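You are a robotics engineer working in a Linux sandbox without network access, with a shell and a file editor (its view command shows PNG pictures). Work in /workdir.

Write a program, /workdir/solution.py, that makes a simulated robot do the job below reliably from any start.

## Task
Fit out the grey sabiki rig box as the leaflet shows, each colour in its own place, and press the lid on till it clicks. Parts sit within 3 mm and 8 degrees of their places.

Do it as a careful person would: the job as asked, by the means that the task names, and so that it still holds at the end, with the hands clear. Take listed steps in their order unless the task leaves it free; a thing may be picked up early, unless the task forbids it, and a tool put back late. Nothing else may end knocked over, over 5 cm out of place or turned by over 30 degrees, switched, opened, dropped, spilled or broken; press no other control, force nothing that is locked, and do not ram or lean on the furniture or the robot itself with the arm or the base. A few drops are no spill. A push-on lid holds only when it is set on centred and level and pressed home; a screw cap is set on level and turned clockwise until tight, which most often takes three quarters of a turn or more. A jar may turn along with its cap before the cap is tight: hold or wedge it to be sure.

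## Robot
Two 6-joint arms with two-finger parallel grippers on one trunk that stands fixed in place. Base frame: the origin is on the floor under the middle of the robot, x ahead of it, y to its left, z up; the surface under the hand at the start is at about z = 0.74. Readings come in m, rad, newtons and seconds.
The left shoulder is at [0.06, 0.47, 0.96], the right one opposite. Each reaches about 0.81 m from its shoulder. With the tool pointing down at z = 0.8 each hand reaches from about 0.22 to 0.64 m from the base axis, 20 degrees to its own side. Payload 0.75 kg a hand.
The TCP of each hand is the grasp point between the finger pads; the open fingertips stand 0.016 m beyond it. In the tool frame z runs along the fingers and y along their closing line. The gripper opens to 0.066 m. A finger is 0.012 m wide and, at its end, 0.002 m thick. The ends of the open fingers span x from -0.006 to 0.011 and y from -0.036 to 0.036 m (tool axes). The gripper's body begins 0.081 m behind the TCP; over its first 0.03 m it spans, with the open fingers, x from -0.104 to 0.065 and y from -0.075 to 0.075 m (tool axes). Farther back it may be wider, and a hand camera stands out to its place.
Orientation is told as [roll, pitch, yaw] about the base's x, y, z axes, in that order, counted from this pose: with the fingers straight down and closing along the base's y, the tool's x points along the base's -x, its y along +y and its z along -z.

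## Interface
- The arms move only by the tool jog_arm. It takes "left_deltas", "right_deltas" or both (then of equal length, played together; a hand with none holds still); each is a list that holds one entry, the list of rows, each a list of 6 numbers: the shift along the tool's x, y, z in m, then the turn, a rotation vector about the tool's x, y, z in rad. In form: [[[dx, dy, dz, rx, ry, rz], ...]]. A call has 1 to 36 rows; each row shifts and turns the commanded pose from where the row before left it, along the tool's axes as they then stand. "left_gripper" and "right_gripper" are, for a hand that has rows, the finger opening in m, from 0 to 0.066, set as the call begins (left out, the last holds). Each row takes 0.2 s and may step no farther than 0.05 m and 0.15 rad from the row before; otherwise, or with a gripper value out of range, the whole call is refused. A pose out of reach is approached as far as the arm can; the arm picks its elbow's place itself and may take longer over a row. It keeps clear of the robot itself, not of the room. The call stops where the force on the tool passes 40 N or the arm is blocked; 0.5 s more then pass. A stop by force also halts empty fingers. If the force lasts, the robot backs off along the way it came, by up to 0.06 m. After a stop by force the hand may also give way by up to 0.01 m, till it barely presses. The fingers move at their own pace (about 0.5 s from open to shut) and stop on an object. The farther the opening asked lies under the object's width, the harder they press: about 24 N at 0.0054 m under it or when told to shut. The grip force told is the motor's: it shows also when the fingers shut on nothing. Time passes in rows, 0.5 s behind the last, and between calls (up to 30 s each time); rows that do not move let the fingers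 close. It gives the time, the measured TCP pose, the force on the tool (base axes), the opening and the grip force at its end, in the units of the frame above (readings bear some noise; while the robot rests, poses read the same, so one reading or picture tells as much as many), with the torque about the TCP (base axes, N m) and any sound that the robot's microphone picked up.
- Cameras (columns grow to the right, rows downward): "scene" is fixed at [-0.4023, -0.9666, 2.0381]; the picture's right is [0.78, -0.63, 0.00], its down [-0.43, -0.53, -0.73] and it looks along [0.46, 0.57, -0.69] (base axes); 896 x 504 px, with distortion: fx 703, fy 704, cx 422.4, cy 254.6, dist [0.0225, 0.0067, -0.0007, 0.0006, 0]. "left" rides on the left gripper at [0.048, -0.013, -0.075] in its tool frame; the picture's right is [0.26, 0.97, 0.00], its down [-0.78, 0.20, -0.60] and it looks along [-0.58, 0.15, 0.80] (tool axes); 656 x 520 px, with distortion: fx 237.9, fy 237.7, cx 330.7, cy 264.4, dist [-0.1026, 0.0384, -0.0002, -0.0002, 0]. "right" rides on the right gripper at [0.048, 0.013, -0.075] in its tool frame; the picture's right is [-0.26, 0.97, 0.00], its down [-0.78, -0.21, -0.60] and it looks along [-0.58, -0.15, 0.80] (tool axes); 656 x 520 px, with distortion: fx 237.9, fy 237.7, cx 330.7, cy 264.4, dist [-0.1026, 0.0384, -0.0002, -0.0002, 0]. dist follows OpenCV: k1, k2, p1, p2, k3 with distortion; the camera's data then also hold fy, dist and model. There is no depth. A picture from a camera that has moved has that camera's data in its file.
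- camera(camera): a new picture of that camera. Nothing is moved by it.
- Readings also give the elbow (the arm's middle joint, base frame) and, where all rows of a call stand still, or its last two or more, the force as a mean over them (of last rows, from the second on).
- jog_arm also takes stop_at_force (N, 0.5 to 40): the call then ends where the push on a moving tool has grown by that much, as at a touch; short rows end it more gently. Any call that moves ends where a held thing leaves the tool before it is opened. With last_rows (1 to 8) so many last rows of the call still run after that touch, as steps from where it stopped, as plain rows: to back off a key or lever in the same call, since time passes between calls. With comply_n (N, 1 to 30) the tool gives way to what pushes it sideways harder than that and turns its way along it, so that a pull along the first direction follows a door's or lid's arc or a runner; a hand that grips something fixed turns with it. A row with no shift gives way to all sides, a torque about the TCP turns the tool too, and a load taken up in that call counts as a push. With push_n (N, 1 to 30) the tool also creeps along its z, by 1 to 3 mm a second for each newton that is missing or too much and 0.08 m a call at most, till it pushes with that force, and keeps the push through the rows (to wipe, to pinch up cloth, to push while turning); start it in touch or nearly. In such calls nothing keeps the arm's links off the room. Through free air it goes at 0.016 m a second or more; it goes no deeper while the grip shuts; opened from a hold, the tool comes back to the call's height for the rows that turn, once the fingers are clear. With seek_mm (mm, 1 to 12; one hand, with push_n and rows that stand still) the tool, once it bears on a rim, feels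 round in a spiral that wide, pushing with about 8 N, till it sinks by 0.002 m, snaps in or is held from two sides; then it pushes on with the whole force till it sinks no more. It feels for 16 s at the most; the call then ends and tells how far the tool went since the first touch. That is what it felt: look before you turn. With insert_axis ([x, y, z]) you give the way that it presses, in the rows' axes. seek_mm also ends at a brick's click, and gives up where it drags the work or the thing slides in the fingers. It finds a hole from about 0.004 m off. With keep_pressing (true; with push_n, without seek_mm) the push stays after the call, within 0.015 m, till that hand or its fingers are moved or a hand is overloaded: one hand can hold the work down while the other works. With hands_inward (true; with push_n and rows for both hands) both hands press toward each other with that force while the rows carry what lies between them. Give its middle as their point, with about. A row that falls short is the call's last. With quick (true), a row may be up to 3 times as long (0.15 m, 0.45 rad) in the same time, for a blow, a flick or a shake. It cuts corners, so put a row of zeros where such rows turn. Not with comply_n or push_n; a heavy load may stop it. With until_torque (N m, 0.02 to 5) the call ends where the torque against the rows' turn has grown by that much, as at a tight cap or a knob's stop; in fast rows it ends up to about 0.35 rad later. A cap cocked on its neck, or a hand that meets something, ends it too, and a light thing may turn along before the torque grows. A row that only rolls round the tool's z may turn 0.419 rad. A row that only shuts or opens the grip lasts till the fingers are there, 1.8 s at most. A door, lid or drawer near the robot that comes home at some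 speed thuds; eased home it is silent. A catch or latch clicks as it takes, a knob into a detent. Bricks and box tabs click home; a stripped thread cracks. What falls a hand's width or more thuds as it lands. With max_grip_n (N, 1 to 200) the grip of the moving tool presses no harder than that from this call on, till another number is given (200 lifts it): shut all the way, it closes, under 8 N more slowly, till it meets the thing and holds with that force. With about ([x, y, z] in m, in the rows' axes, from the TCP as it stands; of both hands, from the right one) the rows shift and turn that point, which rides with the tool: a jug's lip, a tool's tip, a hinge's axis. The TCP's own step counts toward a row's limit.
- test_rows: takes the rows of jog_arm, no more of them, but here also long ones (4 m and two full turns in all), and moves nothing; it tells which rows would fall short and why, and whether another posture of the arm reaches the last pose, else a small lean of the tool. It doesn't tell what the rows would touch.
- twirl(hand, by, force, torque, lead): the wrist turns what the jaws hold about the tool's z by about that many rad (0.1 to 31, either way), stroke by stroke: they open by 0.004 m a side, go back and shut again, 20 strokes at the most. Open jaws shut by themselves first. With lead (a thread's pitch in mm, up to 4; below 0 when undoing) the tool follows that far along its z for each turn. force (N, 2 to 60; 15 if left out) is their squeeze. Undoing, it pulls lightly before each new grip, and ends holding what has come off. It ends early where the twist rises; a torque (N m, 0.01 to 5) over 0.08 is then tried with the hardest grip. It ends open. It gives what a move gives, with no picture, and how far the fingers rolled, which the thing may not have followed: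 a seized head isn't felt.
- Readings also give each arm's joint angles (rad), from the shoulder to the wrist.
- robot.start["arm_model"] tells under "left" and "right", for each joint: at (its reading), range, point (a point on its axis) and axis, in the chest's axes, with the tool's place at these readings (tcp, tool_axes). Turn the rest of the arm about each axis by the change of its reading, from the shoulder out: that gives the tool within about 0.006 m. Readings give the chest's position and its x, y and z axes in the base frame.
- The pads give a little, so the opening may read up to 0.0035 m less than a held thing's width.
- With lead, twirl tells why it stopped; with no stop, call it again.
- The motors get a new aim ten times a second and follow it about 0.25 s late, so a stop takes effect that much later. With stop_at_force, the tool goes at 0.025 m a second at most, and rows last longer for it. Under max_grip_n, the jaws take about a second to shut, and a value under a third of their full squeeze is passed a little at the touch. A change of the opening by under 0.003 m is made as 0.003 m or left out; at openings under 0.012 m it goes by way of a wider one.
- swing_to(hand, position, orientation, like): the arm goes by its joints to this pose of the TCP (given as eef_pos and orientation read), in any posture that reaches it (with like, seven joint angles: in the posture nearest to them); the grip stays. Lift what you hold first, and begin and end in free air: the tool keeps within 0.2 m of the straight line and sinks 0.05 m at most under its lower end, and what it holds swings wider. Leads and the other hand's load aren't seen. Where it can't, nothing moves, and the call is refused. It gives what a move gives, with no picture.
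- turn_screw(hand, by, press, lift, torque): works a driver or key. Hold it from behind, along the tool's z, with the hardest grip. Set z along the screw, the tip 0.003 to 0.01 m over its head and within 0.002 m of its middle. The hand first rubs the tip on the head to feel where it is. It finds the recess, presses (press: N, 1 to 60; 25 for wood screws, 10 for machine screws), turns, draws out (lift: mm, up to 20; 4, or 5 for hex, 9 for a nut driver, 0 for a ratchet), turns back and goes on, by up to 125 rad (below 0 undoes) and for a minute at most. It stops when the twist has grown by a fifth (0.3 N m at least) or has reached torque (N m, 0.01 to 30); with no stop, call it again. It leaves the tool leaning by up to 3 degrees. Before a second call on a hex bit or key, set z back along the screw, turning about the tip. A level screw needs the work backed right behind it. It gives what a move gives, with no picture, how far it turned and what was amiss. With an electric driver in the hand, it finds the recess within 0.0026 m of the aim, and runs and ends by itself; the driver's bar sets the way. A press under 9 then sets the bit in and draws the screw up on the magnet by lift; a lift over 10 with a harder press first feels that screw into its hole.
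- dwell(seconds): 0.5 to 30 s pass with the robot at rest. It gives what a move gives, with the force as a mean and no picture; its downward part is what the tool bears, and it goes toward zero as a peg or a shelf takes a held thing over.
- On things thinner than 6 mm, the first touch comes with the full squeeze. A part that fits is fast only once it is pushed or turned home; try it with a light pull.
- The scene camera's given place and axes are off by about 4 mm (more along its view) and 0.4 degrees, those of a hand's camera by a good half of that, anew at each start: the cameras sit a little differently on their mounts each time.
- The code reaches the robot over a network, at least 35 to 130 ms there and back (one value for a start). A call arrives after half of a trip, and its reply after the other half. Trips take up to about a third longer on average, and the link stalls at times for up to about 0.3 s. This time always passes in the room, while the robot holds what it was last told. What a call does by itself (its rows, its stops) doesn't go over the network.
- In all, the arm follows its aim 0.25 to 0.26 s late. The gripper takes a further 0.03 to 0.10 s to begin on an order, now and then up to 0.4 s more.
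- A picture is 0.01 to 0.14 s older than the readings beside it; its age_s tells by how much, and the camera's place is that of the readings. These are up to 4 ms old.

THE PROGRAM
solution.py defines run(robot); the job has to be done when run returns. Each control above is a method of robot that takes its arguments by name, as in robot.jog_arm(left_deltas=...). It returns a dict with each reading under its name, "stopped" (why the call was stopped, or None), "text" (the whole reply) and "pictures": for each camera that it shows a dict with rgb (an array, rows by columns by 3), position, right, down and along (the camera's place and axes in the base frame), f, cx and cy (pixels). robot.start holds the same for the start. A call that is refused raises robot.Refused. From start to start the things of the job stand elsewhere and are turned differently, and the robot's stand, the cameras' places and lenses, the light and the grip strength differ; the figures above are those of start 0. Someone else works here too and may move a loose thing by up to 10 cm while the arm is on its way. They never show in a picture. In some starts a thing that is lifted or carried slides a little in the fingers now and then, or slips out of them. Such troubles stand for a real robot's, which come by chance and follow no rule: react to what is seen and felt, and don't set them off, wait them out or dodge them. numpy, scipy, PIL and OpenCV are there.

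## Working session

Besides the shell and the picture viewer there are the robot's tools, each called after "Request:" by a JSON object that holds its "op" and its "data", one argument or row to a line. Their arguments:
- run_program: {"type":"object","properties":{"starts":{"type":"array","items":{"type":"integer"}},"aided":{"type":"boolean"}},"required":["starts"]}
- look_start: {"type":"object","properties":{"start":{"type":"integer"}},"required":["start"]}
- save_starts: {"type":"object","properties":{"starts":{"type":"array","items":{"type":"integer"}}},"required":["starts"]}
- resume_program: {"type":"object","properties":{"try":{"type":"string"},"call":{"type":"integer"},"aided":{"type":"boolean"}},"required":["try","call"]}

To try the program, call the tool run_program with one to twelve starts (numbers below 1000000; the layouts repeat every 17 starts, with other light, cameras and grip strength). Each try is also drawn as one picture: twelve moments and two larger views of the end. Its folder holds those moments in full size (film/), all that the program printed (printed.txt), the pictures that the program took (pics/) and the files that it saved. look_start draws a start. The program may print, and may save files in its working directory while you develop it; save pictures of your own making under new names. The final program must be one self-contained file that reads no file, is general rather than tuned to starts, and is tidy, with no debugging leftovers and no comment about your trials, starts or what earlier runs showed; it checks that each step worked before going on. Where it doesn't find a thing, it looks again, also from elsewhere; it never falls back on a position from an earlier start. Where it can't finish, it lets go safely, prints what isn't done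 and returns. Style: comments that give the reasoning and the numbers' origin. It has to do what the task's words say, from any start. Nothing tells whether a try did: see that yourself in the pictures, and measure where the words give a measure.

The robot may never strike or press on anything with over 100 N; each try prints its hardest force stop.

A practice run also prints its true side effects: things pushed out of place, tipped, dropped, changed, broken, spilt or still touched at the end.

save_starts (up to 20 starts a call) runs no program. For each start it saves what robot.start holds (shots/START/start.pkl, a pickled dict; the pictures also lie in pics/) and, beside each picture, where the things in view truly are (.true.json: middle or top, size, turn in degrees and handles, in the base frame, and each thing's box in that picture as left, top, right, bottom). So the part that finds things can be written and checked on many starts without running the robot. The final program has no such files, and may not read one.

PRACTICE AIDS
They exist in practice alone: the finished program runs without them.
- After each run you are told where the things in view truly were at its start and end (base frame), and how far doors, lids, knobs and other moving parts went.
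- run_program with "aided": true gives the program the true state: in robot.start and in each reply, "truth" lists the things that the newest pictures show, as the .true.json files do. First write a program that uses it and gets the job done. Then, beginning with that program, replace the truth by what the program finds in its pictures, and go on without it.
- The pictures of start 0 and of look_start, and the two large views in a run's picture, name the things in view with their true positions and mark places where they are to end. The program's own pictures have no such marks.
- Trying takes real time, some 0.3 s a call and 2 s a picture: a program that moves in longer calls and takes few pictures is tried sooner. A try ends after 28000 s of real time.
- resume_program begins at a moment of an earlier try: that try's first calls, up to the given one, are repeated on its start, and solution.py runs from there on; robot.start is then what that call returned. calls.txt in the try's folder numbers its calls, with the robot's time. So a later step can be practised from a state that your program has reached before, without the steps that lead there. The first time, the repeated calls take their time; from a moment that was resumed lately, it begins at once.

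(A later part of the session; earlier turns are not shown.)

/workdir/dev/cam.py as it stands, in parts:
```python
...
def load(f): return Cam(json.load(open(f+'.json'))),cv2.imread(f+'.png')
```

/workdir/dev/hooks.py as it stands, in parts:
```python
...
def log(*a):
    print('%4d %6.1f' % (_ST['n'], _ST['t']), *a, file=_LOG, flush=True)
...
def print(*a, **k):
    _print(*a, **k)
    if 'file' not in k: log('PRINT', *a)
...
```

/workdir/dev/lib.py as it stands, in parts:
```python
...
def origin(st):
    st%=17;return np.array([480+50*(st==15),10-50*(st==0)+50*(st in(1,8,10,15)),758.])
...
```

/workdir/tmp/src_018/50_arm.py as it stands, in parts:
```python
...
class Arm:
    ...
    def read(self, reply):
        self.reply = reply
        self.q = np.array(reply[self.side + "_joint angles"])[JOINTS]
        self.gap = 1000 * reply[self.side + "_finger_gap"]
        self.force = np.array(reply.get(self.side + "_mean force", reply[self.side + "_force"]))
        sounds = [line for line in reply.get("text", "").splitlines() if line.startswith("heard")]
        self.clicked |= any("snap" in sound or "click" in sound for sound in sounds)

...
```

Request:
{"op": "run_program", "data": {
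  "starts": [1,2,7,11,6,8,9,10,12,15],
  "aided": true
}}

```text
start 1: the program ran to its end; ended at 984 s after 351 calls; force stops 0; side effects: none; picture: runs/019_start1/film.png
truly, at the start (base frame, m): sinker rack middle [0.34, 0.135, 0.773], turned -90.0 degrees; thinnest pencil sinker middle [0.325, 0.29, 0.783], turned -90.0 degrees; thin pencil sinker middle [0.325, 0.37, 0.783], turned -90.0 degrees; thick pencil sinker middle [0.325, 0.25, 0.783], turned -90.0 degrees; thickest pencil sinker middle [0.325, 0.33, 0.783], turned -90.0 degrees; long divider middle [0.56, -0.19, 0.774], turned -90.0 degrees; short divider middle [0.34, 0.04, 0.775], turned -90.0 degrees; short divider middle [0.34, -0.005, 0.775], turned -90.0 degrees; green bead tube middle [0.318, -0.162, 0.781], turned -38.0 degrees; pink bead tube middle [0.372, -0.164, 0.781], turned -87.0 degrees; snap carton middle [0.567, -0.044, 0.782], turned -113.0 degrees; red rig winder middle [0.465, 0.279, 0.784], turned 0.0 degrees; orange rig winder middle [0.465, 0.381, 0.784], turned 0.0 degrees; yellow rig winder middle [0.465, 0.211, 0.784], turned 0.0 degrees; green rig winder middle [0.465, 0.347, 0.784], turned 0.0 degrees; teal rig winder middle [0.465, 0.415, 0.784], turned 0.0 degrees
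truly, at the end (base frame, m): sinker rack middle [0.45, 0.118, 0.777], turned -90.0 degrees; thinnest pencil sinker middle [0.325, 0.29, 0.783], turned -90.0 degrees; thin pencil sinker middle [0.325, 0.37, 0.783], turned -90.0 degrees; thick pencil sinker middle [0.45, 0.108, 0.792], turned -91.0 degrees; thickest pencil sinker middle [0.45, 0.087, 0.792], turned -79.0 degrees; long divider middle [0.56, -0.19, 0.774], turned -90.0 degrees; short divider middle [0.34, 0.04, 0.775], turned -90.0 degrees; short divider middle [0.34, -0.005, 0.775], turned -90.0 degrees; green bead tube middle [0.318, -0.162, 0.781], turned -38.0 degrees; pink bead tube middle [0.372, -0.164, 0.781], turned -87.0 degrees; snap carton middle [0.448, -0.037, 0.792], turned -83.0 degrees; red rig winder middle [0.465, 0.279, 0.785], turned 0.0 degrees; orange rig winder middle [0.465, 0.381, 0.785], turned 0.0 degrees; yellow rig winder middle [0.465, 0.211, 0.785], turned 0.0 degrees; green rig winder middle [0.465, 0.347, 0.785], turned 0.0 degrees; teal rig winder middle [0.465, 0.415, 0.785], turned 0.0 degrees
sinker rack: it slipped out of the fingers
16 mm sinker: it slipped out of the fingers
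16 mm sinker: it does not go in as it is held
14 mm sinker: it slipped out of the fingers
snap carton: it slipped out of the fingers
snap carton: the fingers have no room around it
snap carton: the fingers have no room around it
snap carton: the fingers have no room around it
snap carton: the fingers have no room around it

start 2: the program ran to its end; ended at 953 s after 380 calls; force stops 0; side effects: none; picture: runs/019_start2/film.png
truly, at the start (base frame, m): sinker rack middle [0.328, 0.04, 0.773], turned -24.0 degrees; thinnest pencil sinker middle [0.325, 0.24, 0.783], turned -90.0 degrees; thin pencil sinker middle [0.325, 0.32, 0.783], turned -90.0 degrees; thick pencil sinker middle [0.325, 0.2, 0.783], turned -90.0 degrees; thickest pencil sinker middle [0.325, 0.28, 0.783], turned -90.0 degrees; long divider middle [0.56, -0.24, 0.774], turned -90.0 degrees; short divider middle [0.34, -0.01, 0.775], turned -90.0 degrees; short divider middle [0.34, -0.055, 0.775], turned -90.0 degrees; green bead tube middle [0.32, -0.171, 0.781], turned 0.0 degrees; pink bead tube middle [0.573, 0.06, 0.781], turned 85.0 degrees; snap carton middle [0.368, -0.157, 0.782], turned 12.0 degrees; red rig winder middle [0.465, 0.229, 0.784], turned 0.0 degrees; orange rig winder middle [0.465, 0.331, 0.784], turned 0.0 degrees; yellow rig winder middle [0.465, 0.161, 0.784], turned 0.0 degrees; green rig winder middle [0.465, 0.297, 0.784], turned 0.0 degrees; teal rig winder middle [0.465, 0.365, 0.784], turned 0.0 degrees
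truly, at the end (base frame, m): sinker rack middle [0.447, 0.068, 0.777], turned -90.0 degrees; thinnest pencil sinker middle [0.434, 0.119, 0.804], turned -90.0 degrees; thin pencil sinker middle [0.325, 0.32, 0.783], turned -90.0 degrees; thick pencil sinker middle [0.325, 0.2, 0.783], turned -90.0 degrees; thickest pencil sinker middle [0.447, 0.037, 0.792], turned -90.0 degrees; long divider middle [0.56, -0.24, 0.774], turned -90.0 degrees; short divider middle [0.34, -0.01, 0.775], turned -90.0 degrees; short divider middle [0.34, -0.055, 0.775], turned -90.0 degrees; green bead tube middle [0.32, -0.171, 0.781], turned 0.0 degrees; pink bead tube middle [0.573, 0.06, 0.781], turned 85.0 degrees; snap carton middle [0.447, -0.08, 0.786], turned -90.0 degrees; red rig winder middle [0.465, 0.229, 0.785], turned 0.0 degrees; orange rig winder middle [0.465, 0.331, 0.785], turned 0.0 degrees; yellow rig winder middle [0.465, 0.161, 0.785], turned 0.0 degrees; green rig winder middle [0.465, 0.297, 0.785], turned 0.0 degrees; teal rig winder middle [0.465, 0.365, 0.785], turned 0.0 degrees
sinker rack: it slipped out of the fingers
16 mm sinker: it slipped out of the fingers
10 mm sinker: it slipped out of the fingers
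10 mm sinker: the fingers have no room around it
10 mm sinker: the fingers have no room around it
10 mm sinker: the fingers have no room around it
10 mm sinker: it is nowhere to be seen
snap carton: it slipped out of the fingers

start 7: the program ran to its end; ended at 226 s after 71 calls; force stops 0; side effects: none; picture: runs/019_start7/film.png
truly, at the start (base frame, m): sinker rack middle [0.388, 0.02, 0.773], turned 92.0 degrees; thinnest pencil sinker middle [0.325, 0.24, 0.783], turned -90.0 degrees; thin pencil sinker middle [0.325, 0.32, 0.783], turned -90.0 degrees; thick pencil sinker middle [0.325, 0.2, 0.783], turned -90.0 degrees; thickest pencil sinker middle [0.325, 0.28, 0.783], turned -90.0 degrees; long divider middle [0.56, -0.24, 0.774], turned -90.0 degrees; short divider middle [0.34, -0.01, 0.775], turned -90.0 degrees; short divider middle [0.34, -0.055, 0.775], turned -90.0 degrees; green bead tube middle [0.317, -0.097, 0.781], turned -87.0 degrees; pink bead tube middle [0.357, -0.115, 0.781], turned -143.0 degrees; snap carton middle [0.351, -0.248, 0.782], turned -155.0 degrees; red rig winder middle [0.465, 0.229, 0.784], turned 0.0 degrees; orange rig winder middle [0.465, 0.331, 0.784], turned 0.0 degrees; yellow rig winder middle [0.465, 0.161, 0.784], turned 0.0 degrees; green rig winder middle [0.465, 0.297, 0.784], turned 0.0 degrees; teal rig winder middle [0.465, 0.365, 0.784], turned 0.0 degrees
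truly, at the end (base frame, m): sinker rack middle [0.45, 0.068, 0.78], turned -89.0 degrees; thinnest pencil sinker middle [0.325, 0.24, 0.783], turned -90.0 degrees; thin pencil sinker middle [0.325, 0.32, 0.783], turned -90.0 degrees; thick pencil sinker middle [0.325, 0.2, 0.783], turned -90.0 degrees; thickest pencil sinker middle [0.325, 0.28, 0.783], turned -90.0 degrees; long divider middle [0.56, -0.24, 0.774], turned -90.0 degrees; short divider middle [0.34, -0.01, 0.775], turned -90.0 degrees; short divider middle [0.34, -0.055, 0.775], turned -90.0 degrees; green bead tube middle [0.317, -0.097, 0.781], turned -87.0 degrees; pink bead tube middle [0.357, -0.115, 0.781], turned -143.0 degrees; snap carton middle [0.351, -0.248, 0.782], turned -155.0 degrees; red rig winder middle [0.465, 0.229, 0.784], turned 0.0 degrees; orange rig winder middle [0.465, 0.331, 0.784], turned 0.0 degrees; yellow rig winder middle [0.465, 0.161, 0.784], turned 0.0 degrees; green rig winder middle [0.465, 0.297, 0.784], turned 0.0 degrees; teal rig winder middle [0.465, 0.365, 0.784], turned 0.0 degrees
sinker rack: it slipped out of the fingers
sinker rack: the fingers have no room around it
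sinker rack: the fingers have no room around it
sinker rack: the fingers have no room around it
sinker rack: the fingers have no room around it

start 11: the program ran to its end; ended at 918 s after 276 calls; force stops 0; side effects: none; picture: runs/019_start11/film.png
truly, at the start (base frame, m): sinker rack middle [0.319, 0.053, 0.773], turned 6.0 degrees; thinnest pencil sinker middle [0.325, 0.24, 0.783], turned -90.0 degrees; thin pencil sinker middle [0.325, 0.32, 0.783], turned -90.0 degrees; thick pencil sinker middle [0.325, 0.2, 0.783], turned -90.0 degrees; thickest pencil sinker middle [0.325, 0.28, 0.783], turned -90.0 degrees; long divider middle [0.56, -0.24, 0.774], turned -90.0 degrees; short divider middle [0.34, -0.01, 0.775], turned -90.0 degrees; short divider middle [0.34, -0.055, 0.775], turned -90.0 degrees; green bead tube middle [0.335, -0.19, 0.781], turned -90.0 degrees; pink bead tube middle [0.352, -0.087, 0.781], turned -23.0 degrees; snap carton middle [0.352, -0.253, 0.782], turned -58.0 degrees; red rig winder middle [0.465, 0.229, 0.784], turned 0.0 degrees; orange rig winder middle [0.465, 0.331, 0.784], turned 0.0 degrees; yellow rig winder middle [0.465, 0.161, 0.784], turned 0.0 degrees; green rig winder middle [0.465, 0.297, 0.784], turned 0.0 degrees; teal rig winder middle [0.465, 0.365, 0.784], turned 0.0 degrees
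truly, at the end (base frame, m): sinker rack middle [0.453, 0.067, 0.783], turned -90.0 degrees; thinnest pencil sinker middle [0.325, 0.24, 0.783], turned -90.0 degrees; thin pencil sinker middle [0.325, 0.32, 0.783], turned -90.0 degrees; thick pencil sinker middle [0.325, 0.2, 0.783], turned -90.0 degrees; thickest pencil sinker middle [0.325, 0.28, 0.783], turned -90.0 degrees; long divider middle [0.56, -0.24, 0.774], turned -90.0 degrees; short divider middle [0.34, -0.01, 0.775], turned -90.0 degrees; short divider middle [0.34, -0.055, 0.775], turned -90.0 degrees; green bead tube middle [0.335, -0.19, 0.781], turned -90.0 degrees; pink bead tube middle [0.352, -0.087, 0.781], turned -23.0 degrees; snap carton middle [0.352, -0.253, 0.782], turned -58.0 degrees; red rig winder middle [0.465, 0.229, 0.784], turned 0.0 degrees; orange rig winder middle [0.465, 0.331, 0.784], turned 0.0 degrees; yellow rig winder middle [0.465, 0.161, 0.784], turned 0.0 degrees; green rig winder middle [0.465, 0.297, 0.784], turned 0.0 degrees; teal rig winder middle [0.465, 0.365, 0.784], turned 0.0 degrees
sinker rack: it slipped out of the fingers
sinker rack: the fingers have no room around it
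sinker rack: the fingers have no room around it
sinker rack: the fingers have no room around it
sinker rack: it is nowhere to be seen

start 6: the program ran to its end; ended at 567 s after 228 calls; force stops 0; side effects: none; picture: runs/019_start6/film.png
truly, at the start (base frame, m): sinker rack middle [0.351, 0.075, 0.773], turned -95.0 degrees; thinnest pencil sinker middle [0.325, 0.24, 0.783], turned -90.0 degrees; thin pencil sinker middle [0.325, 0.32, 0.783], turned -90.0 degrees; thick pencil sinker middle [0.325, 0.2, 0.783], turned -90.0 degrees; thickest pencil sinker middle [0.325, 0.28, 0.783], turned -90.0 degrees; long divider middle [0.56, -0.24, 0.774], turned -90.0 degrees; short divider middle [0.34, -0.01, 0.775], turned -90.0 degrees; short divider middle [0.34, -0.055, 0.775], turned -90.0 degrees; green bead tube middle [0.606, -0.225, 0.763], turned 88.0 degrees; pink bead tube middle [0.358, -0.081, 0.781], turned 178.0 degrees; snap carton middle [0.368, -0.203, 0.782], turned -64.0 degrees; red rig winder middle [0.465, 0.229, 0.784], turned 0.0 degrees; orange rig winder middle [0.465, 0.331, 0.784], turned 0.0 degrees; yellow rig winder middle [0.465, 0.161, 0.784], turned 0.0 degrees; green rig winder middle [0.465, 0.297, 0.784], turned 0.0 degrees; teal rig winder middle [0.465, 0.365, 0.784], turned 0.0 degrees
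truly, at the end (base frame, m): sinker rack middle [0.447, 0.068, 0.777], turned -90.0 degrees; thinnest pencil sinker middle [0.325, 0.24, 0.783], turned -90.0 degrees; thin pencil sinker middle [0.325, 0.32, 0.783], turned -90.0 degrees; thick pencil sinker middle [0.321, 0.061, 0.765], turned 8.0 degrees; thickest pencil sinker middle [0.447, 0.036, 0.792], turned -91.0 degrees; long divider middle [0.56, -0.24, 0.774], turned -90.0 degrees; short divider middle [0.34, -0.01, 0.775], turned -90.0 degrees; short divider middle [0.34, -0.055, 0.775], turned -90.0 degrees; green bead tube middle [0.606, -0.225, 0.763], turned 88.0 degrees; pink bead tube middle [0.358, -0.081, 0.781], turned 178.0 degrees; snap carton middle [0.448, -0.081, 0.786], turned -90.0 degrees; red rig winder middle [0.465, 0.229, 0.784], turned 0.0 degrees; orange rig winder middle [0.465, 0.331, 0.784], turned 0.0 degrees; yellow rig winder middle [0.465, 0.161, 0.784], turned 0.0 degrees; green rig winder middle [0.465, 0.297, 0.784], turned 0.0 degrees; teal rig winder middle [0.465, 0.365, 0.784], turned 0.0 degrees
sinker rack: it slipped out of the fingers
16 mm sinker: it slipped out of the fingers
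14 mm sinker: it slipped out of the fingers
14 mm sinker: the fingers have no room around it
14 mm sinker: the fingers have no room around it
14 mm sinker: the fingers have no room around it
14 mm sinker: the fingers have no room around it
snap carton: it slipped out of the fingers

start 8: the program ran to its end; ended at 413 s after 177 calls; force stops 0; side effects: none; picture: runs/019_start8/film.png
truly, at the start (base frame, m): sinker rack middle [0.34, 0.135, 0.773], turned -90.0 degrees; thinnest pencil sinker middle [0.325, 0.29, 0.783], turned -90.0 degrees; thin pencil sinker middle [0.325, 0.37, 0.783], turned -90.0 degrees; thick pencil sinker middle [0.325, 0.25, 0.783], turned -90.0 degrees; thickest pencil sinker middle [0.325, 0.33, 0.783], turned -90.0 degrees; long divider middle [0.56, -0.19, 0.774], turned -90.0 degrees; short divider middle [0.34, 0.04, 0.775], turned -90.0 degrees; short divider middle [0.34, -0.005, 0.775], turned -90.0 degrees; green bead tube middle [0.324, -0.128, 0.781], turned 10.0 degrees; pink bead tube middle [0.564, 0.101, 0.781], turned 34.0 degrees; snap carton middle [0.331, -0.083, 0.782], turned -105.0 degrees; red rig winder middle [0.465, 0.279, 0.784], turned 0.0 degrees; orange rig winder middle [0.465, 0.381, 0.784], turned 0.0 degrees; yellow rig winder middle [0.465, 0.211, 0.784], turned 0.0 degrees; green rig winder middle [0.465, 0.347, 0.784], turned 0.0 degrees; teal rig winder middle [0.465, 0.415, 0.784], turned 0.0 degrees
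truly, at the end (base frame, m): sinker rack middle [0.447, 0.117, 0.777], turned -90.0 degrees; thin pencil sinker middle [0.325, 0.37, 0.783], turned -90.0 degrees; thick pencil sinker middle [0.448, 0.108, 0.792], turned -90.0 degrees; thickest pencil sinker middle [0.447, 0.086, 0.792], turned -90.0 degrees; long divider middle [0.56, -0.19, 0.774], turned -90.0 degrees; short divider middle [0.34, 0.04, 0.775], turned -90.0 degrees; short divider middle [0.34, -0.005, 0.775], turned -90.0 degrees; green bead tube middle [0.324, -0.128, 0.781], turned 10.0 degrees; pink bead tube middle [0.564, 0.101, 0.781], turned 34.0 degrees; snap carton middle [0.447, -0.031, 0.786], turned 90.0 degrees; red rig winder middle [0.465, 0.279, 0.785], turned 0.0 degrees; orange rig winder middle [0.465, 0.381, 0.785], turned 0.0 degrees; yellow rig winder middle [0.465, 0.211, 0.785], turned 0.0 degrees; green rig winder middle [0.465, 0.347, 0.785], turned 0.0 degrees; teal rig winder middle [0.465, 0.415, 0.785], turned 0.0 degrees; blue rig winder middle [0.465, 0.245, 0.785], turned 0.0 degrees
sinker rack: it slipped out of the fingers
16 mm sinker: it slipped out of the fingers
14 mm sinker: it slipped out of the fingers
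snap carton: it slipped out of the fingers
snap carton: the fingers have no room around it

start 9: the program ran to its end; ended at 1157 s after 397 calls; force stops 0; side effects: none; picture: runs/019_start9/film.png
truly, at the start (base frame, m): sinker rack middle [0.38, 0.062, 0.773], turned -78.0 degrees; thinnest pencil sinker middle [0.325, 0.24, 0.783], turned -90.0 degrees; thin pencil sinker middle [0.325, 0.32, 0.783], turned -90.0 degrees; thick pencil sinker middle [0.325, 0.2, 0.783], turned -90.0 degrees; thickest pencil sinker middle [0.325, 0.28, 0.783], turned -90.0 degrees; long divider middle [0.56, -0.24, 0.774], turned -90.0 degrees; short divider middle [0.34, -0.01, 0.775], turned -90.0 degrees; short divider middle [0.34, -0.055, 0.775], turned -90.0 degrees; green bead tube middle [0.35, -0.153, 0.781], turned 69.0 degrees; pink bead tube middle [0.376, -0.22, 0.781], turned 177.0 degrees; snap carton middle [0.385, -0.03, 0.782], turned -2.0 degrees; red rig winder middle [0.465, 0.229, 0.784], turned 0.0 degrees; orange rig winder middle [0.465, 0.331, 0.784], turned 0.0 degrees; yellow rig winder middle [0.465, 0.161, 0.784], turned 0.0 degrees; green rig winder middle [0.465, 0.297, 0.784], turned 0.0 degrees; teal rig winder middle [0.465, 0.365, 0.784], turned 0.0 degrees
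truly, at the end (base frame, m): sinker rack middle [0.447, 0.069, 0.777], turned -90.0 degrees; thinnest pencil sinker middle [0.447, 0.103, 0.792], turned -90.0 degrees; thin pencil sinker middle [0.448, 0.081, 0.792], turned -90.0 degrees; thick pencil sinker middle [0.325, 0.2, 0.783], turned -90.0 degrees; thickest pencil sinker middle [0.325, 0.28, 0.783], turned -90.0 degrees; long divider middle [0.56, -0.24, 0.774], turned -90.0 degrees; short divider middle [0.34, -0.01, 0.775], turned -90.0 degrees; short divider middle [0.34, -0.055, 0.775], turned -90.0 degrees; green bead tube middle [0.35, -0.153, 0.781], turned 69.0 degrees; pink bead tube middle [0.376, -0.22, 0.781], turned 177.0 degrees; snap carton middle [0.447, -0.079, 0.786], turned -90.0 degrees; red rig winder middle [0.465, 0.229, 0.784], turned 0.0 degrees; orange rig winder middle [0.465, 0.331, 0.784], turned 0.0 degrees; yellow rig winder middle [0.465, 0.161, 0.784], turned 0.0 degrees; green rig winder middle [0.465, 0.297, 0.784], turned 0.0 degrees; teal rig winder middle [0.465, 0.365, 0.784], turned 0.0 degrees
sinker rack: it slipped out of the fingers
sinker rack: it is nowhere to be seen
12 mm sinker: it slipped out of the fingers
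10 mm sinker: it slipped out of the fingers
snap carton: it is never where it was last seen
snap carton: it slipped out of the fingers

start 10: the program ran to its end; ended at 398 s after 170 calls; force stops 0; side effects: none; picture: runs/019_start10/film.png
truly, at the start (base frame, m): sinker rack middle [0.322, 0.134, 0.773], turned 46.0 degrees; thinnest pencil sinker middle [0.325, 0.29, 0.783], turned -90.0 degrees; thin pencil sinker middle [0.325, 0.37, 0.783], turned -90.0 degrees; thick pencil sinker middle [0.325, 0.25, 0.783], turned -90.0 degrees; thickest pencil sinker middle [0.325, 0.33, 0.783], turned -90.0 degrees; long divider middle [0.56, -0.19, 0.774], turned -90.0 degrees; short divider middle [0.34, 0.04, 0.775], turned -90.0 degrees; short divider middle [0.34, -0.005, 0.775], turned -90.0 degrees; green bead tube middle [0.602, -0.208, 0.763], turned 2.0 degrees; pink bead tube middle [0.395, 0.009, 0.781], turned 103.0 degrees; snap carton middle [0.343, -0.116, 0.782], turned 159.0 degrees; red rig winder middle [0.465, 0.279, 0.784], turned 0.0 degrees; orange rig winder middle [0.465, 0.381, 0.784], turned 0.0 degrees; yellow rig winder middle [0.465, 0.211, 0.784], turned 0.0 degrees; green rig winder middle [0.465, 0.347, 0.784], turned 0.0 degrees; teal rig winder middle [0.465, 0.415, 0.784], turned 0.0 degrees
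truly, at the end (base frame, m): sinker rack middle [0.449, 0.117, 0.777], turned -90.0 degrees; thinnest pencil sinker middle [0.325, 0.29, 0.783], turned -90.0 degrees; thin pencil sinker middle [0.325, 0.37, 0.783], turned -90.0 degrees; thick pencil sinker middle [0.448, 0.108, 0.792], turned -93.0 degrees; thickest pencil sinker middle [0.449, 0.085, 0.792], turned 37.0 degrees; long divider middle [0.56, -0.19, 0.774], turned -90.0 degrees; short divider middle [0.34, 0.04, 0.775], turned -90.0 degrees; short divider middle [0.34, -0.005, 0.775], turned -90.0 degrees; green bead tube middle [0.602, -0.208, 0.763], turned 2.0 degrees; pink bead tube middle [0.395, 0.009, 0.781], turned 103.0 degrees; snap carton middle [0.448, -0.03, 0.786], turned 90.0 degrees; red rig winder middle [0.465, 0.279, 0.785], turned 0.0 degrees; orange rig winder middle [0.465, 0.381, 0.785], turned 0.0 degrees; yellow rig winder middle [0.465, 0.211, 0.785], turned 0.0 degrees; green rig winder middle [0.465, 0.347, 0.785], turned 0.0 degrees; teal rig winder middle [0.465, 0.415, 0.785], turned 0.0 degrees
sinker rack: it slipped out of the fingers
16 mm sinker: it slipped out of the fingers
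14 mm sinker: it slipped out of the fingers
snap carton: it slipped out of the fingers

start 12: the program ran to its end; ended at 200 s after 65 calls; force stops 0; side effects: none; picture: runs/019_start12/film.png
truly, at the start (base frame, m): sinker rack middle [0.381, 0.059, 0.773], turned -68.0 degrees; thinnest pencil sinker middle [0.325, 0.24, 0.783], turned -90.0 degrees; thin pencil sinker middle [0.325, 0.32, 0.783], turned -90.0 degrees; thick pencil sinker middle [0.325, 0.2, 0.783], turned -90.0 degrees; thickest pencil sinker middle [0.325, 0.28, 0.783], turned -90.0 degrees; long divider middle [0.56, -0.24, 0.774], turned -90.0 degrees; short divider middle [0.34, -0.01, 0.775], turned -90.0 degrees; short divider middle [0.34, -0.055, 0.775], turned -90.0 degrees; green bead tube middle [0.353, -0.224, 0.781], turned 72.0 degrees; pink bead tube middle [0.372, -0.124, 0.781], turned -136.0 degrees; snap carton middle [0.567, -0.047, 0.782], turned -13.0 degrees; red rig winder middle [0.465, 0.229, 0.784], turned 0.0 degrees; orange rig winder middle [0.465, 0.331, 0.784], turned 0.0 degrees; yellow rig winder middle [0.465, 0.161, 0.784], turned 0.0 degrees; green rig winder middle [0.465, 0.297, 0.784], turned 0.0 degrees; teal rig winder middle [0.465, 0.365, 0.784], turned 0.0 degrees
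truly, at the end (base frame, m): sinker rack middle [0.452, 0.067, 0.785], turned -85.0 degrees; thinnest pencil sinker middle [0.325, 0.24, 0.783], turned -90.0 degrees; thin pencil sinker middle [0.325, 0.32, 0.783], turned -90.0 degrees; thick pencil sinker middle [0.325, 0.2, 0.783], turned -90.0 degrees; thickest pencil sinker middle [0.325, 0.28, 0.783], turned -90.0 degrees; long divider middle [0.56, -0.24, 0.774], turned -90.0 degrees; short divider middle [0.34, -0.01, 0.775], turned -90.0 degrees; short divider middle [0.34, -0.055, 0.775], turned -90.0 degrees; green bead tube middle [0.353, -0.224, 0.781], turned 72.0 degrees; pink bead tube middle [0.372, -0.124, 0.781], turned -136.0 degrees; snap carton middle [0.567, -0.047, 0.782], turned -13.0 degrees; red rig winder middle [0.465, 0.229, 0.784], turned 0.0 degrees; orange rig winder middle [0.465, 0.331, 0.784], turned 0.0 degrees; yellow rig winder middle [0.465, 0.161, 0.784], turned 0.0 degrees; green rig winder middle [0.465, 0.297, 0.784], turned 0.0 degrees; teal rig winder middle [0.465, 0.365, 0.784], turned 0.0 degrees
sinker rack: it slipped out of the fingers
sinker rack: the fingers have no room around it
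sinker rack: the fingers have no room around it
sinker rack: the fingers have no room around it
sinker rack: the fingers have no room around it

start 15: the program ran to its end; ended at 533 s after 223 calls; force stops 0; side effects: none; picture: runs/019_start15/film.png
truly, at the start (base frame, m): sinker rack middle [0.39, 0.135, 0.773], turned -90.0 degrees; thinnest pencil sinker middle [0.375, 0.29, 0.783], turned -90.0 degrees; thin pencil sinker middle [0.375, 0.37, 0.783], turned -90.0 degrees; thick pencil sinker middle [0.375, 0.25, 0.783], turned -90.0 degrees; thickest pencil sinker middle [0.375, 0.33, 0.783], turned -90.0 degrees; long divider middle [0.61, -0.19, 0.774], turned -90.0 degrees; short divider middle [0.39, 0.04, 0.775], turned -90.0 degrees; short divider middle [0.39, -0.005, 0.775], turned -90.0 degrees; green bead tube middle [0.419, -0.093, 0.781], turned -19.0 degrees; pink bead tube middle [0.447, 0.073, 0.781], turned 91.0 degrees; snap carton middle [0.418, -0.145, 0.782], turned -167.0 degrees; red rig winder middle [0.515, 0.279, 0.784], turned 0.0 degrees; orange rig winder middle [0.515, 0.381, 0.784], turned 0.0 degrees; yellow rig winder middle [0.515, 0.211, 0.784], turned 0.0 degrees; green rig winder middle [0.515, 0.347, 0.784], turned 0.0 degrees; teal rig winder middle [0.515, 0.415, 0.784], turned 0.0 degrees
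truly, at the end (base frame, m): sinker rack middle [0.498, 0.118, 0.777], turned -90.0 degrees; thinnest pencil sinker middle [0.375, 0.29, 0.783], turned -90.0 degrees; thin pencil sinker middle [0.418, 0.221, 0.764], turned -67.0 degrees; thick pencil sinker middle [0.497, 0.109, 0.792], turned -92.0 degrees; thickest pencil sinker middle [0.375, 0.33, 0.783], turned -90.0 degrees; long divider middle [0.61, -0.19, 0.774], turned -90.0 degrees; short divider middle [0.39, 0.04, 0.775], turned -90.0 degrees; short divider middle [0.39, -0.005, 0.775], turned -90.0 degrees; green bead tube middle [0.419, -0.093, 0.781], turned -19.0 degrees; pink bead tube middle [0.447, 0.073, 0.781], turned 91.0 degrees; snap carton middle [0.497, -0.03, 0.786], turned -90.0 degrees; red rig winder middle [0.515, 0.279, 0.785], turned 0.0 degrees; orange rig winder middle [0.515, 0.381, 0.785], turned 0.0 degrees; yellow rig winder middle [0.515, 0.211, 0.785], turned 0.0 degrees; green rig winder middle [0.515, 0.347, 0.785], turned 0.0 degrees; teal rig winder middle [0.515, 0.415, 0.785], turned 0.0 degrees
sinker rack: it slipped out of the fingers
14 mm sinker: it slipped out of the fingers
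12 mm sinker: it slipped out of the fingers
12 mm sinker: the fingers have no room around it
12 mm sinker: the fingers have no room around it
12 mm sinker: the fingers have no room around it
12 mm sinker: the fingers have no room around it
snap carton: it slipped out of the fingers
snap carton: it is nowhere to be seen
```

```bash
cd /workdir; cat > dev/dr.sh <<'EOF'
# dr.sh run start part lines
grep -E "DROP|TRUE|examine|PRINT| pick" runs/$1_start$2/log.txt | sed -n "/DROP $3/,/RESULT $3/p" | grep -v slipped | sed -E "s/hunch.*//; s/$3//; s/ +/ /g; s/^ *([0-9]+) [0-9.]+/\1/" | cut -c1-130 | head -${4:-5}
EOF
for x in "7 sinker.rack" "11 sinker.rack" "12 sinker.rack" "1 snap.carton" "2 10.mm.sinker" "6 14.mm.sinker" "15 12.mm.sinker"; do set -- $x; echo "== $x"; bash dev/dr.sh 019 $1 $2 5; done; echo == 9;  bash dev/dr.sh 019 9 sinker.rack 8; echo == 15;  bash dev/dr.sh 019 15 snap.carton 6
```

```text
== 7 sinker.rack
26 DROP row 34 of 41 from [-27. 55. 72.]
27 TRUE at [-30. 58. 22.] tilt 14 yaw -89.0
37 examine 0.75/1.61 [-29.7 57.4 21. ] z[-0.25 0. 0.97] x[0.97 0.01 0.25] (2, 0.15) 
37 pick None
37 PRINT : the fingers have no room around it
== 11 sinker.rack
30 DROP row 22 of 30 from [-28. 59. 62.]
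31 TRUE at [-27. 57. 25.] tilt 48 yaw -90.0
45 examine 0.00/0.77 [119.3 294.5 45.9] z[ 0.12 -0.99 -0.02] x[-0.99 -0.12 0. ] (0.3, 0.1) 
59 examine 0.37/0.48 [-57. 399. 8.1] z[-0.01 -0.39 -0.92] x[-0. 0.92 -0.39] (4, 1.5) 
62 pick ('left', 25, 29.8)
== 12 sinker.rack
26 DROP row 13 of 20 from [-29. 59. 62.]
27 TRUE at [-28. 57. 27.] tilt 53 yaw -85.0
37 examine 0.76/1.68 [-28.2 57.2 27.2] z[0.8 0.04 0.6 ] x[ 0.6 0.11 -0.8 ] (4, 1.5) 
37 pick None
37 PRINT : the fingers have no room around it
== 1 snap.carton
263 DROP row 15 of 22 from [-28. -87. 79.]
264 TRUE at [-32. -97. 34.] tilt 51 yaw -83.0
274 examine 0.63/1.41 [-31.8 -96.7 34.3] z[-0.52 -0.59 0.62] x[ 0.85 -0.25 0.46] (4, 1.5) 
274 pick None
274 PRINT : the fingers have no room around it
== 2 10.mm.sinker
129 DROP row 17 of 25 from [-30. 93. 82.]
130 TRUE thinnest pencil sinker at [-46. 109. 46.] tilt 0 yaw -90.0
140 examine 0.20/0.58 [-39. 120.8 24.4] z[-0.48 -0.08 0.87] x[0.1 0.98 0.14] (4, 1.5) 
148 examine 0.32/0.45 [-34.5 97.1 33.4] z[ 0. -0. 1.] x[ 1. 0. -0.] (2, 0.15) 
156 examine 0.52/0.69 [20.8 60.5 8. ] z[-1. -0.01 -0.01] x[ 0.02 -0.82 -0.57] (4, 1.5) 
== 6 14.mm.sinker
102 DROP row 15 of 25 from [-41. 56. 79.]
103 TRUE thick pencil sinker at [-159. 51. 7.] tilt 90 yaw 8.0
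115 examine 0.79/1.63 [-159.3 50.9 7. ] z[ 0.13 -0.99 0. ] x[0.99 0.13 0. ] (0.3, 0.1) 
115 pick None
115 PRINT : the fingers have no room around it
== 15 12.mm.sinker
93 DROP row 16 of 29 from [-57. 119. 72.]
94 TRUE thin pencil sinker at [-112. 161. 6.] tilt 90 yaw -67.0
104 examine 0.68/1.51 [-112. 160.3 6. ] z[-0.92 -0.38 0. ] x[ 0.38 -0.92 -0. ] (0.3, 0.1) 
104 pick None
104 PRINT : the fingers have no room around it
== 9
28 DROP row 10 of 18 from [-29. 59. 63.]
29 TRUE at [-82. 59. 15.] tilt 90 yaw -90.0
39 examine 0.80/1.33 [-81.7 58.9 14.7] z[ 1. -0. 0.01] x[ 0.01 0. -1. ] (0.3, 0.1) 
39 pick ('left', 1048, 30.0)
52 pick ('left', 664, 29.8)
62 examine 0.56/1.01 [-91.7 334.3 45.7] z[1. 0.01 0. ] x[ 0.01 -1. -0. ] (4, 1.5) 
62 pick ('left', 25, 29.8)
72 pick ('right', 11, 29.8)
== 15
172 DROP row 26 of 36 from [-28. -89. 94.]
173 TRUE at [ -34. -124. 44.] tilt 29 yaw 90.0
196 PRINT : it is nowhere to be seen
207 examine 0.60/1.28 [ -33.5 -124.1 44.1] z[-0.01 -0.48 0.88] x[-1. -0.01 -0.01] (4, 1.5) 
207 pick ('right', 4, 28.4)
222 RESULT True TRUE snap carton at [-33. -90. 28.] tilt 0 yaw -90.0
```

```bash
cd /workdir && python3 - <<'EOF'
import pickle,glob,numpy as np,re
np.set_printoptions(suppress=True,precision=0)
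exec(open('/workdir/dev/lib.py').read())
for d in sorted(glob.glob('runs/01[1-7]_start*')):
    if 'slipped out' not in open(d+'/log.txt').read(): continue
    st=int(d.split('start')[-1]);o=origin(st)
    for s in pickle.load(open(d+'/rec.pkl','rb'))['sends']:
        if s['reply'].get('stopped') and 'left the tool' in s['reply']['stopped']:
            p=np.array(s['reply'][s['side']+'_eef_pos'])*1000-o
            print(d[5:],s['load'],'from',(s['a0'][:3,3]-o).round(),'to',(s['aims'][-1][:3,3]-o).round(),'stopped at',p.round(),'rows',len(s['aims']),'after %.1fs'%(s['t']-s['t0']))
EOF
sed -n '/DROP sinker rack/,/RESULT sinker rack/p' runs/019_start9/log.txt | grep -E "pick|berth|see |search|PRINT|GO_IN|load|fingers" | sed -E 's/ +/ /g' | cut -c1-150 | sed -n 2,22p
```

```text
011_start5 sinker rack from [-135.   65.   77.] to [-28.  57.  80.] stopped at [-41.  61. 108.] rows 20 after 3.6s
012_start9 lid from [ -21. -244.   69.] to [ -2.  -4. 107.] stopped at [ -22. -244.  125.] rows 48 after 2.8s
013_start106 snap carton from [-161. -248.   54.] to [-27. -89. 100.] stopped at [ -60. -130.  122.] rows 30 after 5.1s
015_start106 long divider from [-11.  -4.  43.] to [  83. -258.   65.] stopped at [  79. -260.   71.] rows 29 after 5.9s
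016_start119 12 mm sinker from [-152.  309.   48.] to [-31.  68.  97.] stopped at [-154.  308.   84.] rows 31 after 2.5s
016_start133 lid from [-117. -275.   64.] to [ -1.  -3. 111.] stopped at [-117. -276.   92.] rows 36 after 2.4s
016_start134 sinker rack from [-140.   71.   38.] to [-28.  56.  78.] stopped at [-136.   71.  109.] rows 26 after 3.8s
017_start139 12 mm sinker from [-152.  306.   46.] to [-32.  65.  93.] stopped at [-48.  97. 113.] rows 31 after 6.0s
017_start151 14 mm sinker from [-153.  187.   46.] to [-32.  45.  93.] stopped at [-142.  174.  114.] rows 30 after 4.0s
017_start152 snap carton from [-122. -225.   54.] to [-33. -79. 101.] stopped at [-114. -208.  123.] rows 29 after 4.1s
 33 81.3 search sinker rack 1.50 [-81.7 58.9 14.8] z[-1. 0. -0.] x[-0. -0. 1.] (0.3, 0.1)
 39 96.2 pick sinker rack ('left', 1048, 30.0)
 41 113.3 see sinker rack True 0.85/197 moved (-0.2 -0.8 -0.0 | -0.2 0.0 -0.2) at [-81.8 58.1 14.7] (0.3, 0.1)
 43 115.8 see sinker rack True 0.88/172 moved (-0.1 -0.2 -0.1 | -0.1 0.3 -0.1) at [-82. 57.9 14.6] (0.3, 0.1)
 45 121.0 fingers l 0.0 -> 29.0 N 25.5 {'max_grip_n': 200}
 46 121.0 see sinker rack True 0.86/106 moved (0.8 -0.5 0.1 | -0.1 -0.2 -0.4) at [-81.2 57.4 14.7] (1, 0.1)
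 46 121.0 berth (array([-95. , 333. , 45.9]), np.False_)
 49 131.9 load 0.17 0.86/129 from grip (0.1 -0.0 0.2 | 0.6 -0.1 0.6) at [-94.5 330.6 64. ]
 50 134.8 GO_IN sinker rack True height 0 relay
 51 136.0 fingers l 44.0 -> 44.0 N 0.0 {}
 52 139.0 pick sinker rack ('left', 664, 29.8)
 55 152.0 see sinker rack False 0.46/233 0.46/233 moved (0.0 0.0 0.0 | 0.0 0.0 0.0) at [-95. 333. 45.9] (0.3, 0.1)
 55 152.0 search sinker rack 0.84 [-100.5 364.2 45.9] z[ 0.08 -1. -0.01] x[-1. -0.08 0. ] (0.3, 0.1)
 62 172.5 pick sinker rack ('left', 25, 29.8)
 64 188.5 see sinker rack True 0.77/97 moved (0.6 -0.0 -0.7 | -0.1 -0.6 -0.5) at [-91.2 334.3 45. ] (4, 1.5)
 66 195.6 fingers l 0.0 -> 29.3 N 25.8 {'max_grip_n': 200}
 67 195.6 see sinker rack True 0.67/108 moved (-0.1 -0.8 0.2 | 0.1 0.5 -1.4) at [-91.2 333.5 45.2] (4, 1.5)
 67 195.6 berth (array([-124. , 67. , 45.9]), np.False_)
 69 202.4 load 0.17 0.53/128 0.53/128 0.53/128 0.34/134 0.53/128 0.53/128 0.53/128 from grip (-0.0 0.2 0.0 | -0.1 0.2 0.8) at [-121.8 67.9 59.5]
 70 205.9 GO_IN sinker rack True height 0 relay
 71 207.1 fingers l 43.8 -> 43.3 N 0.1 {}
```

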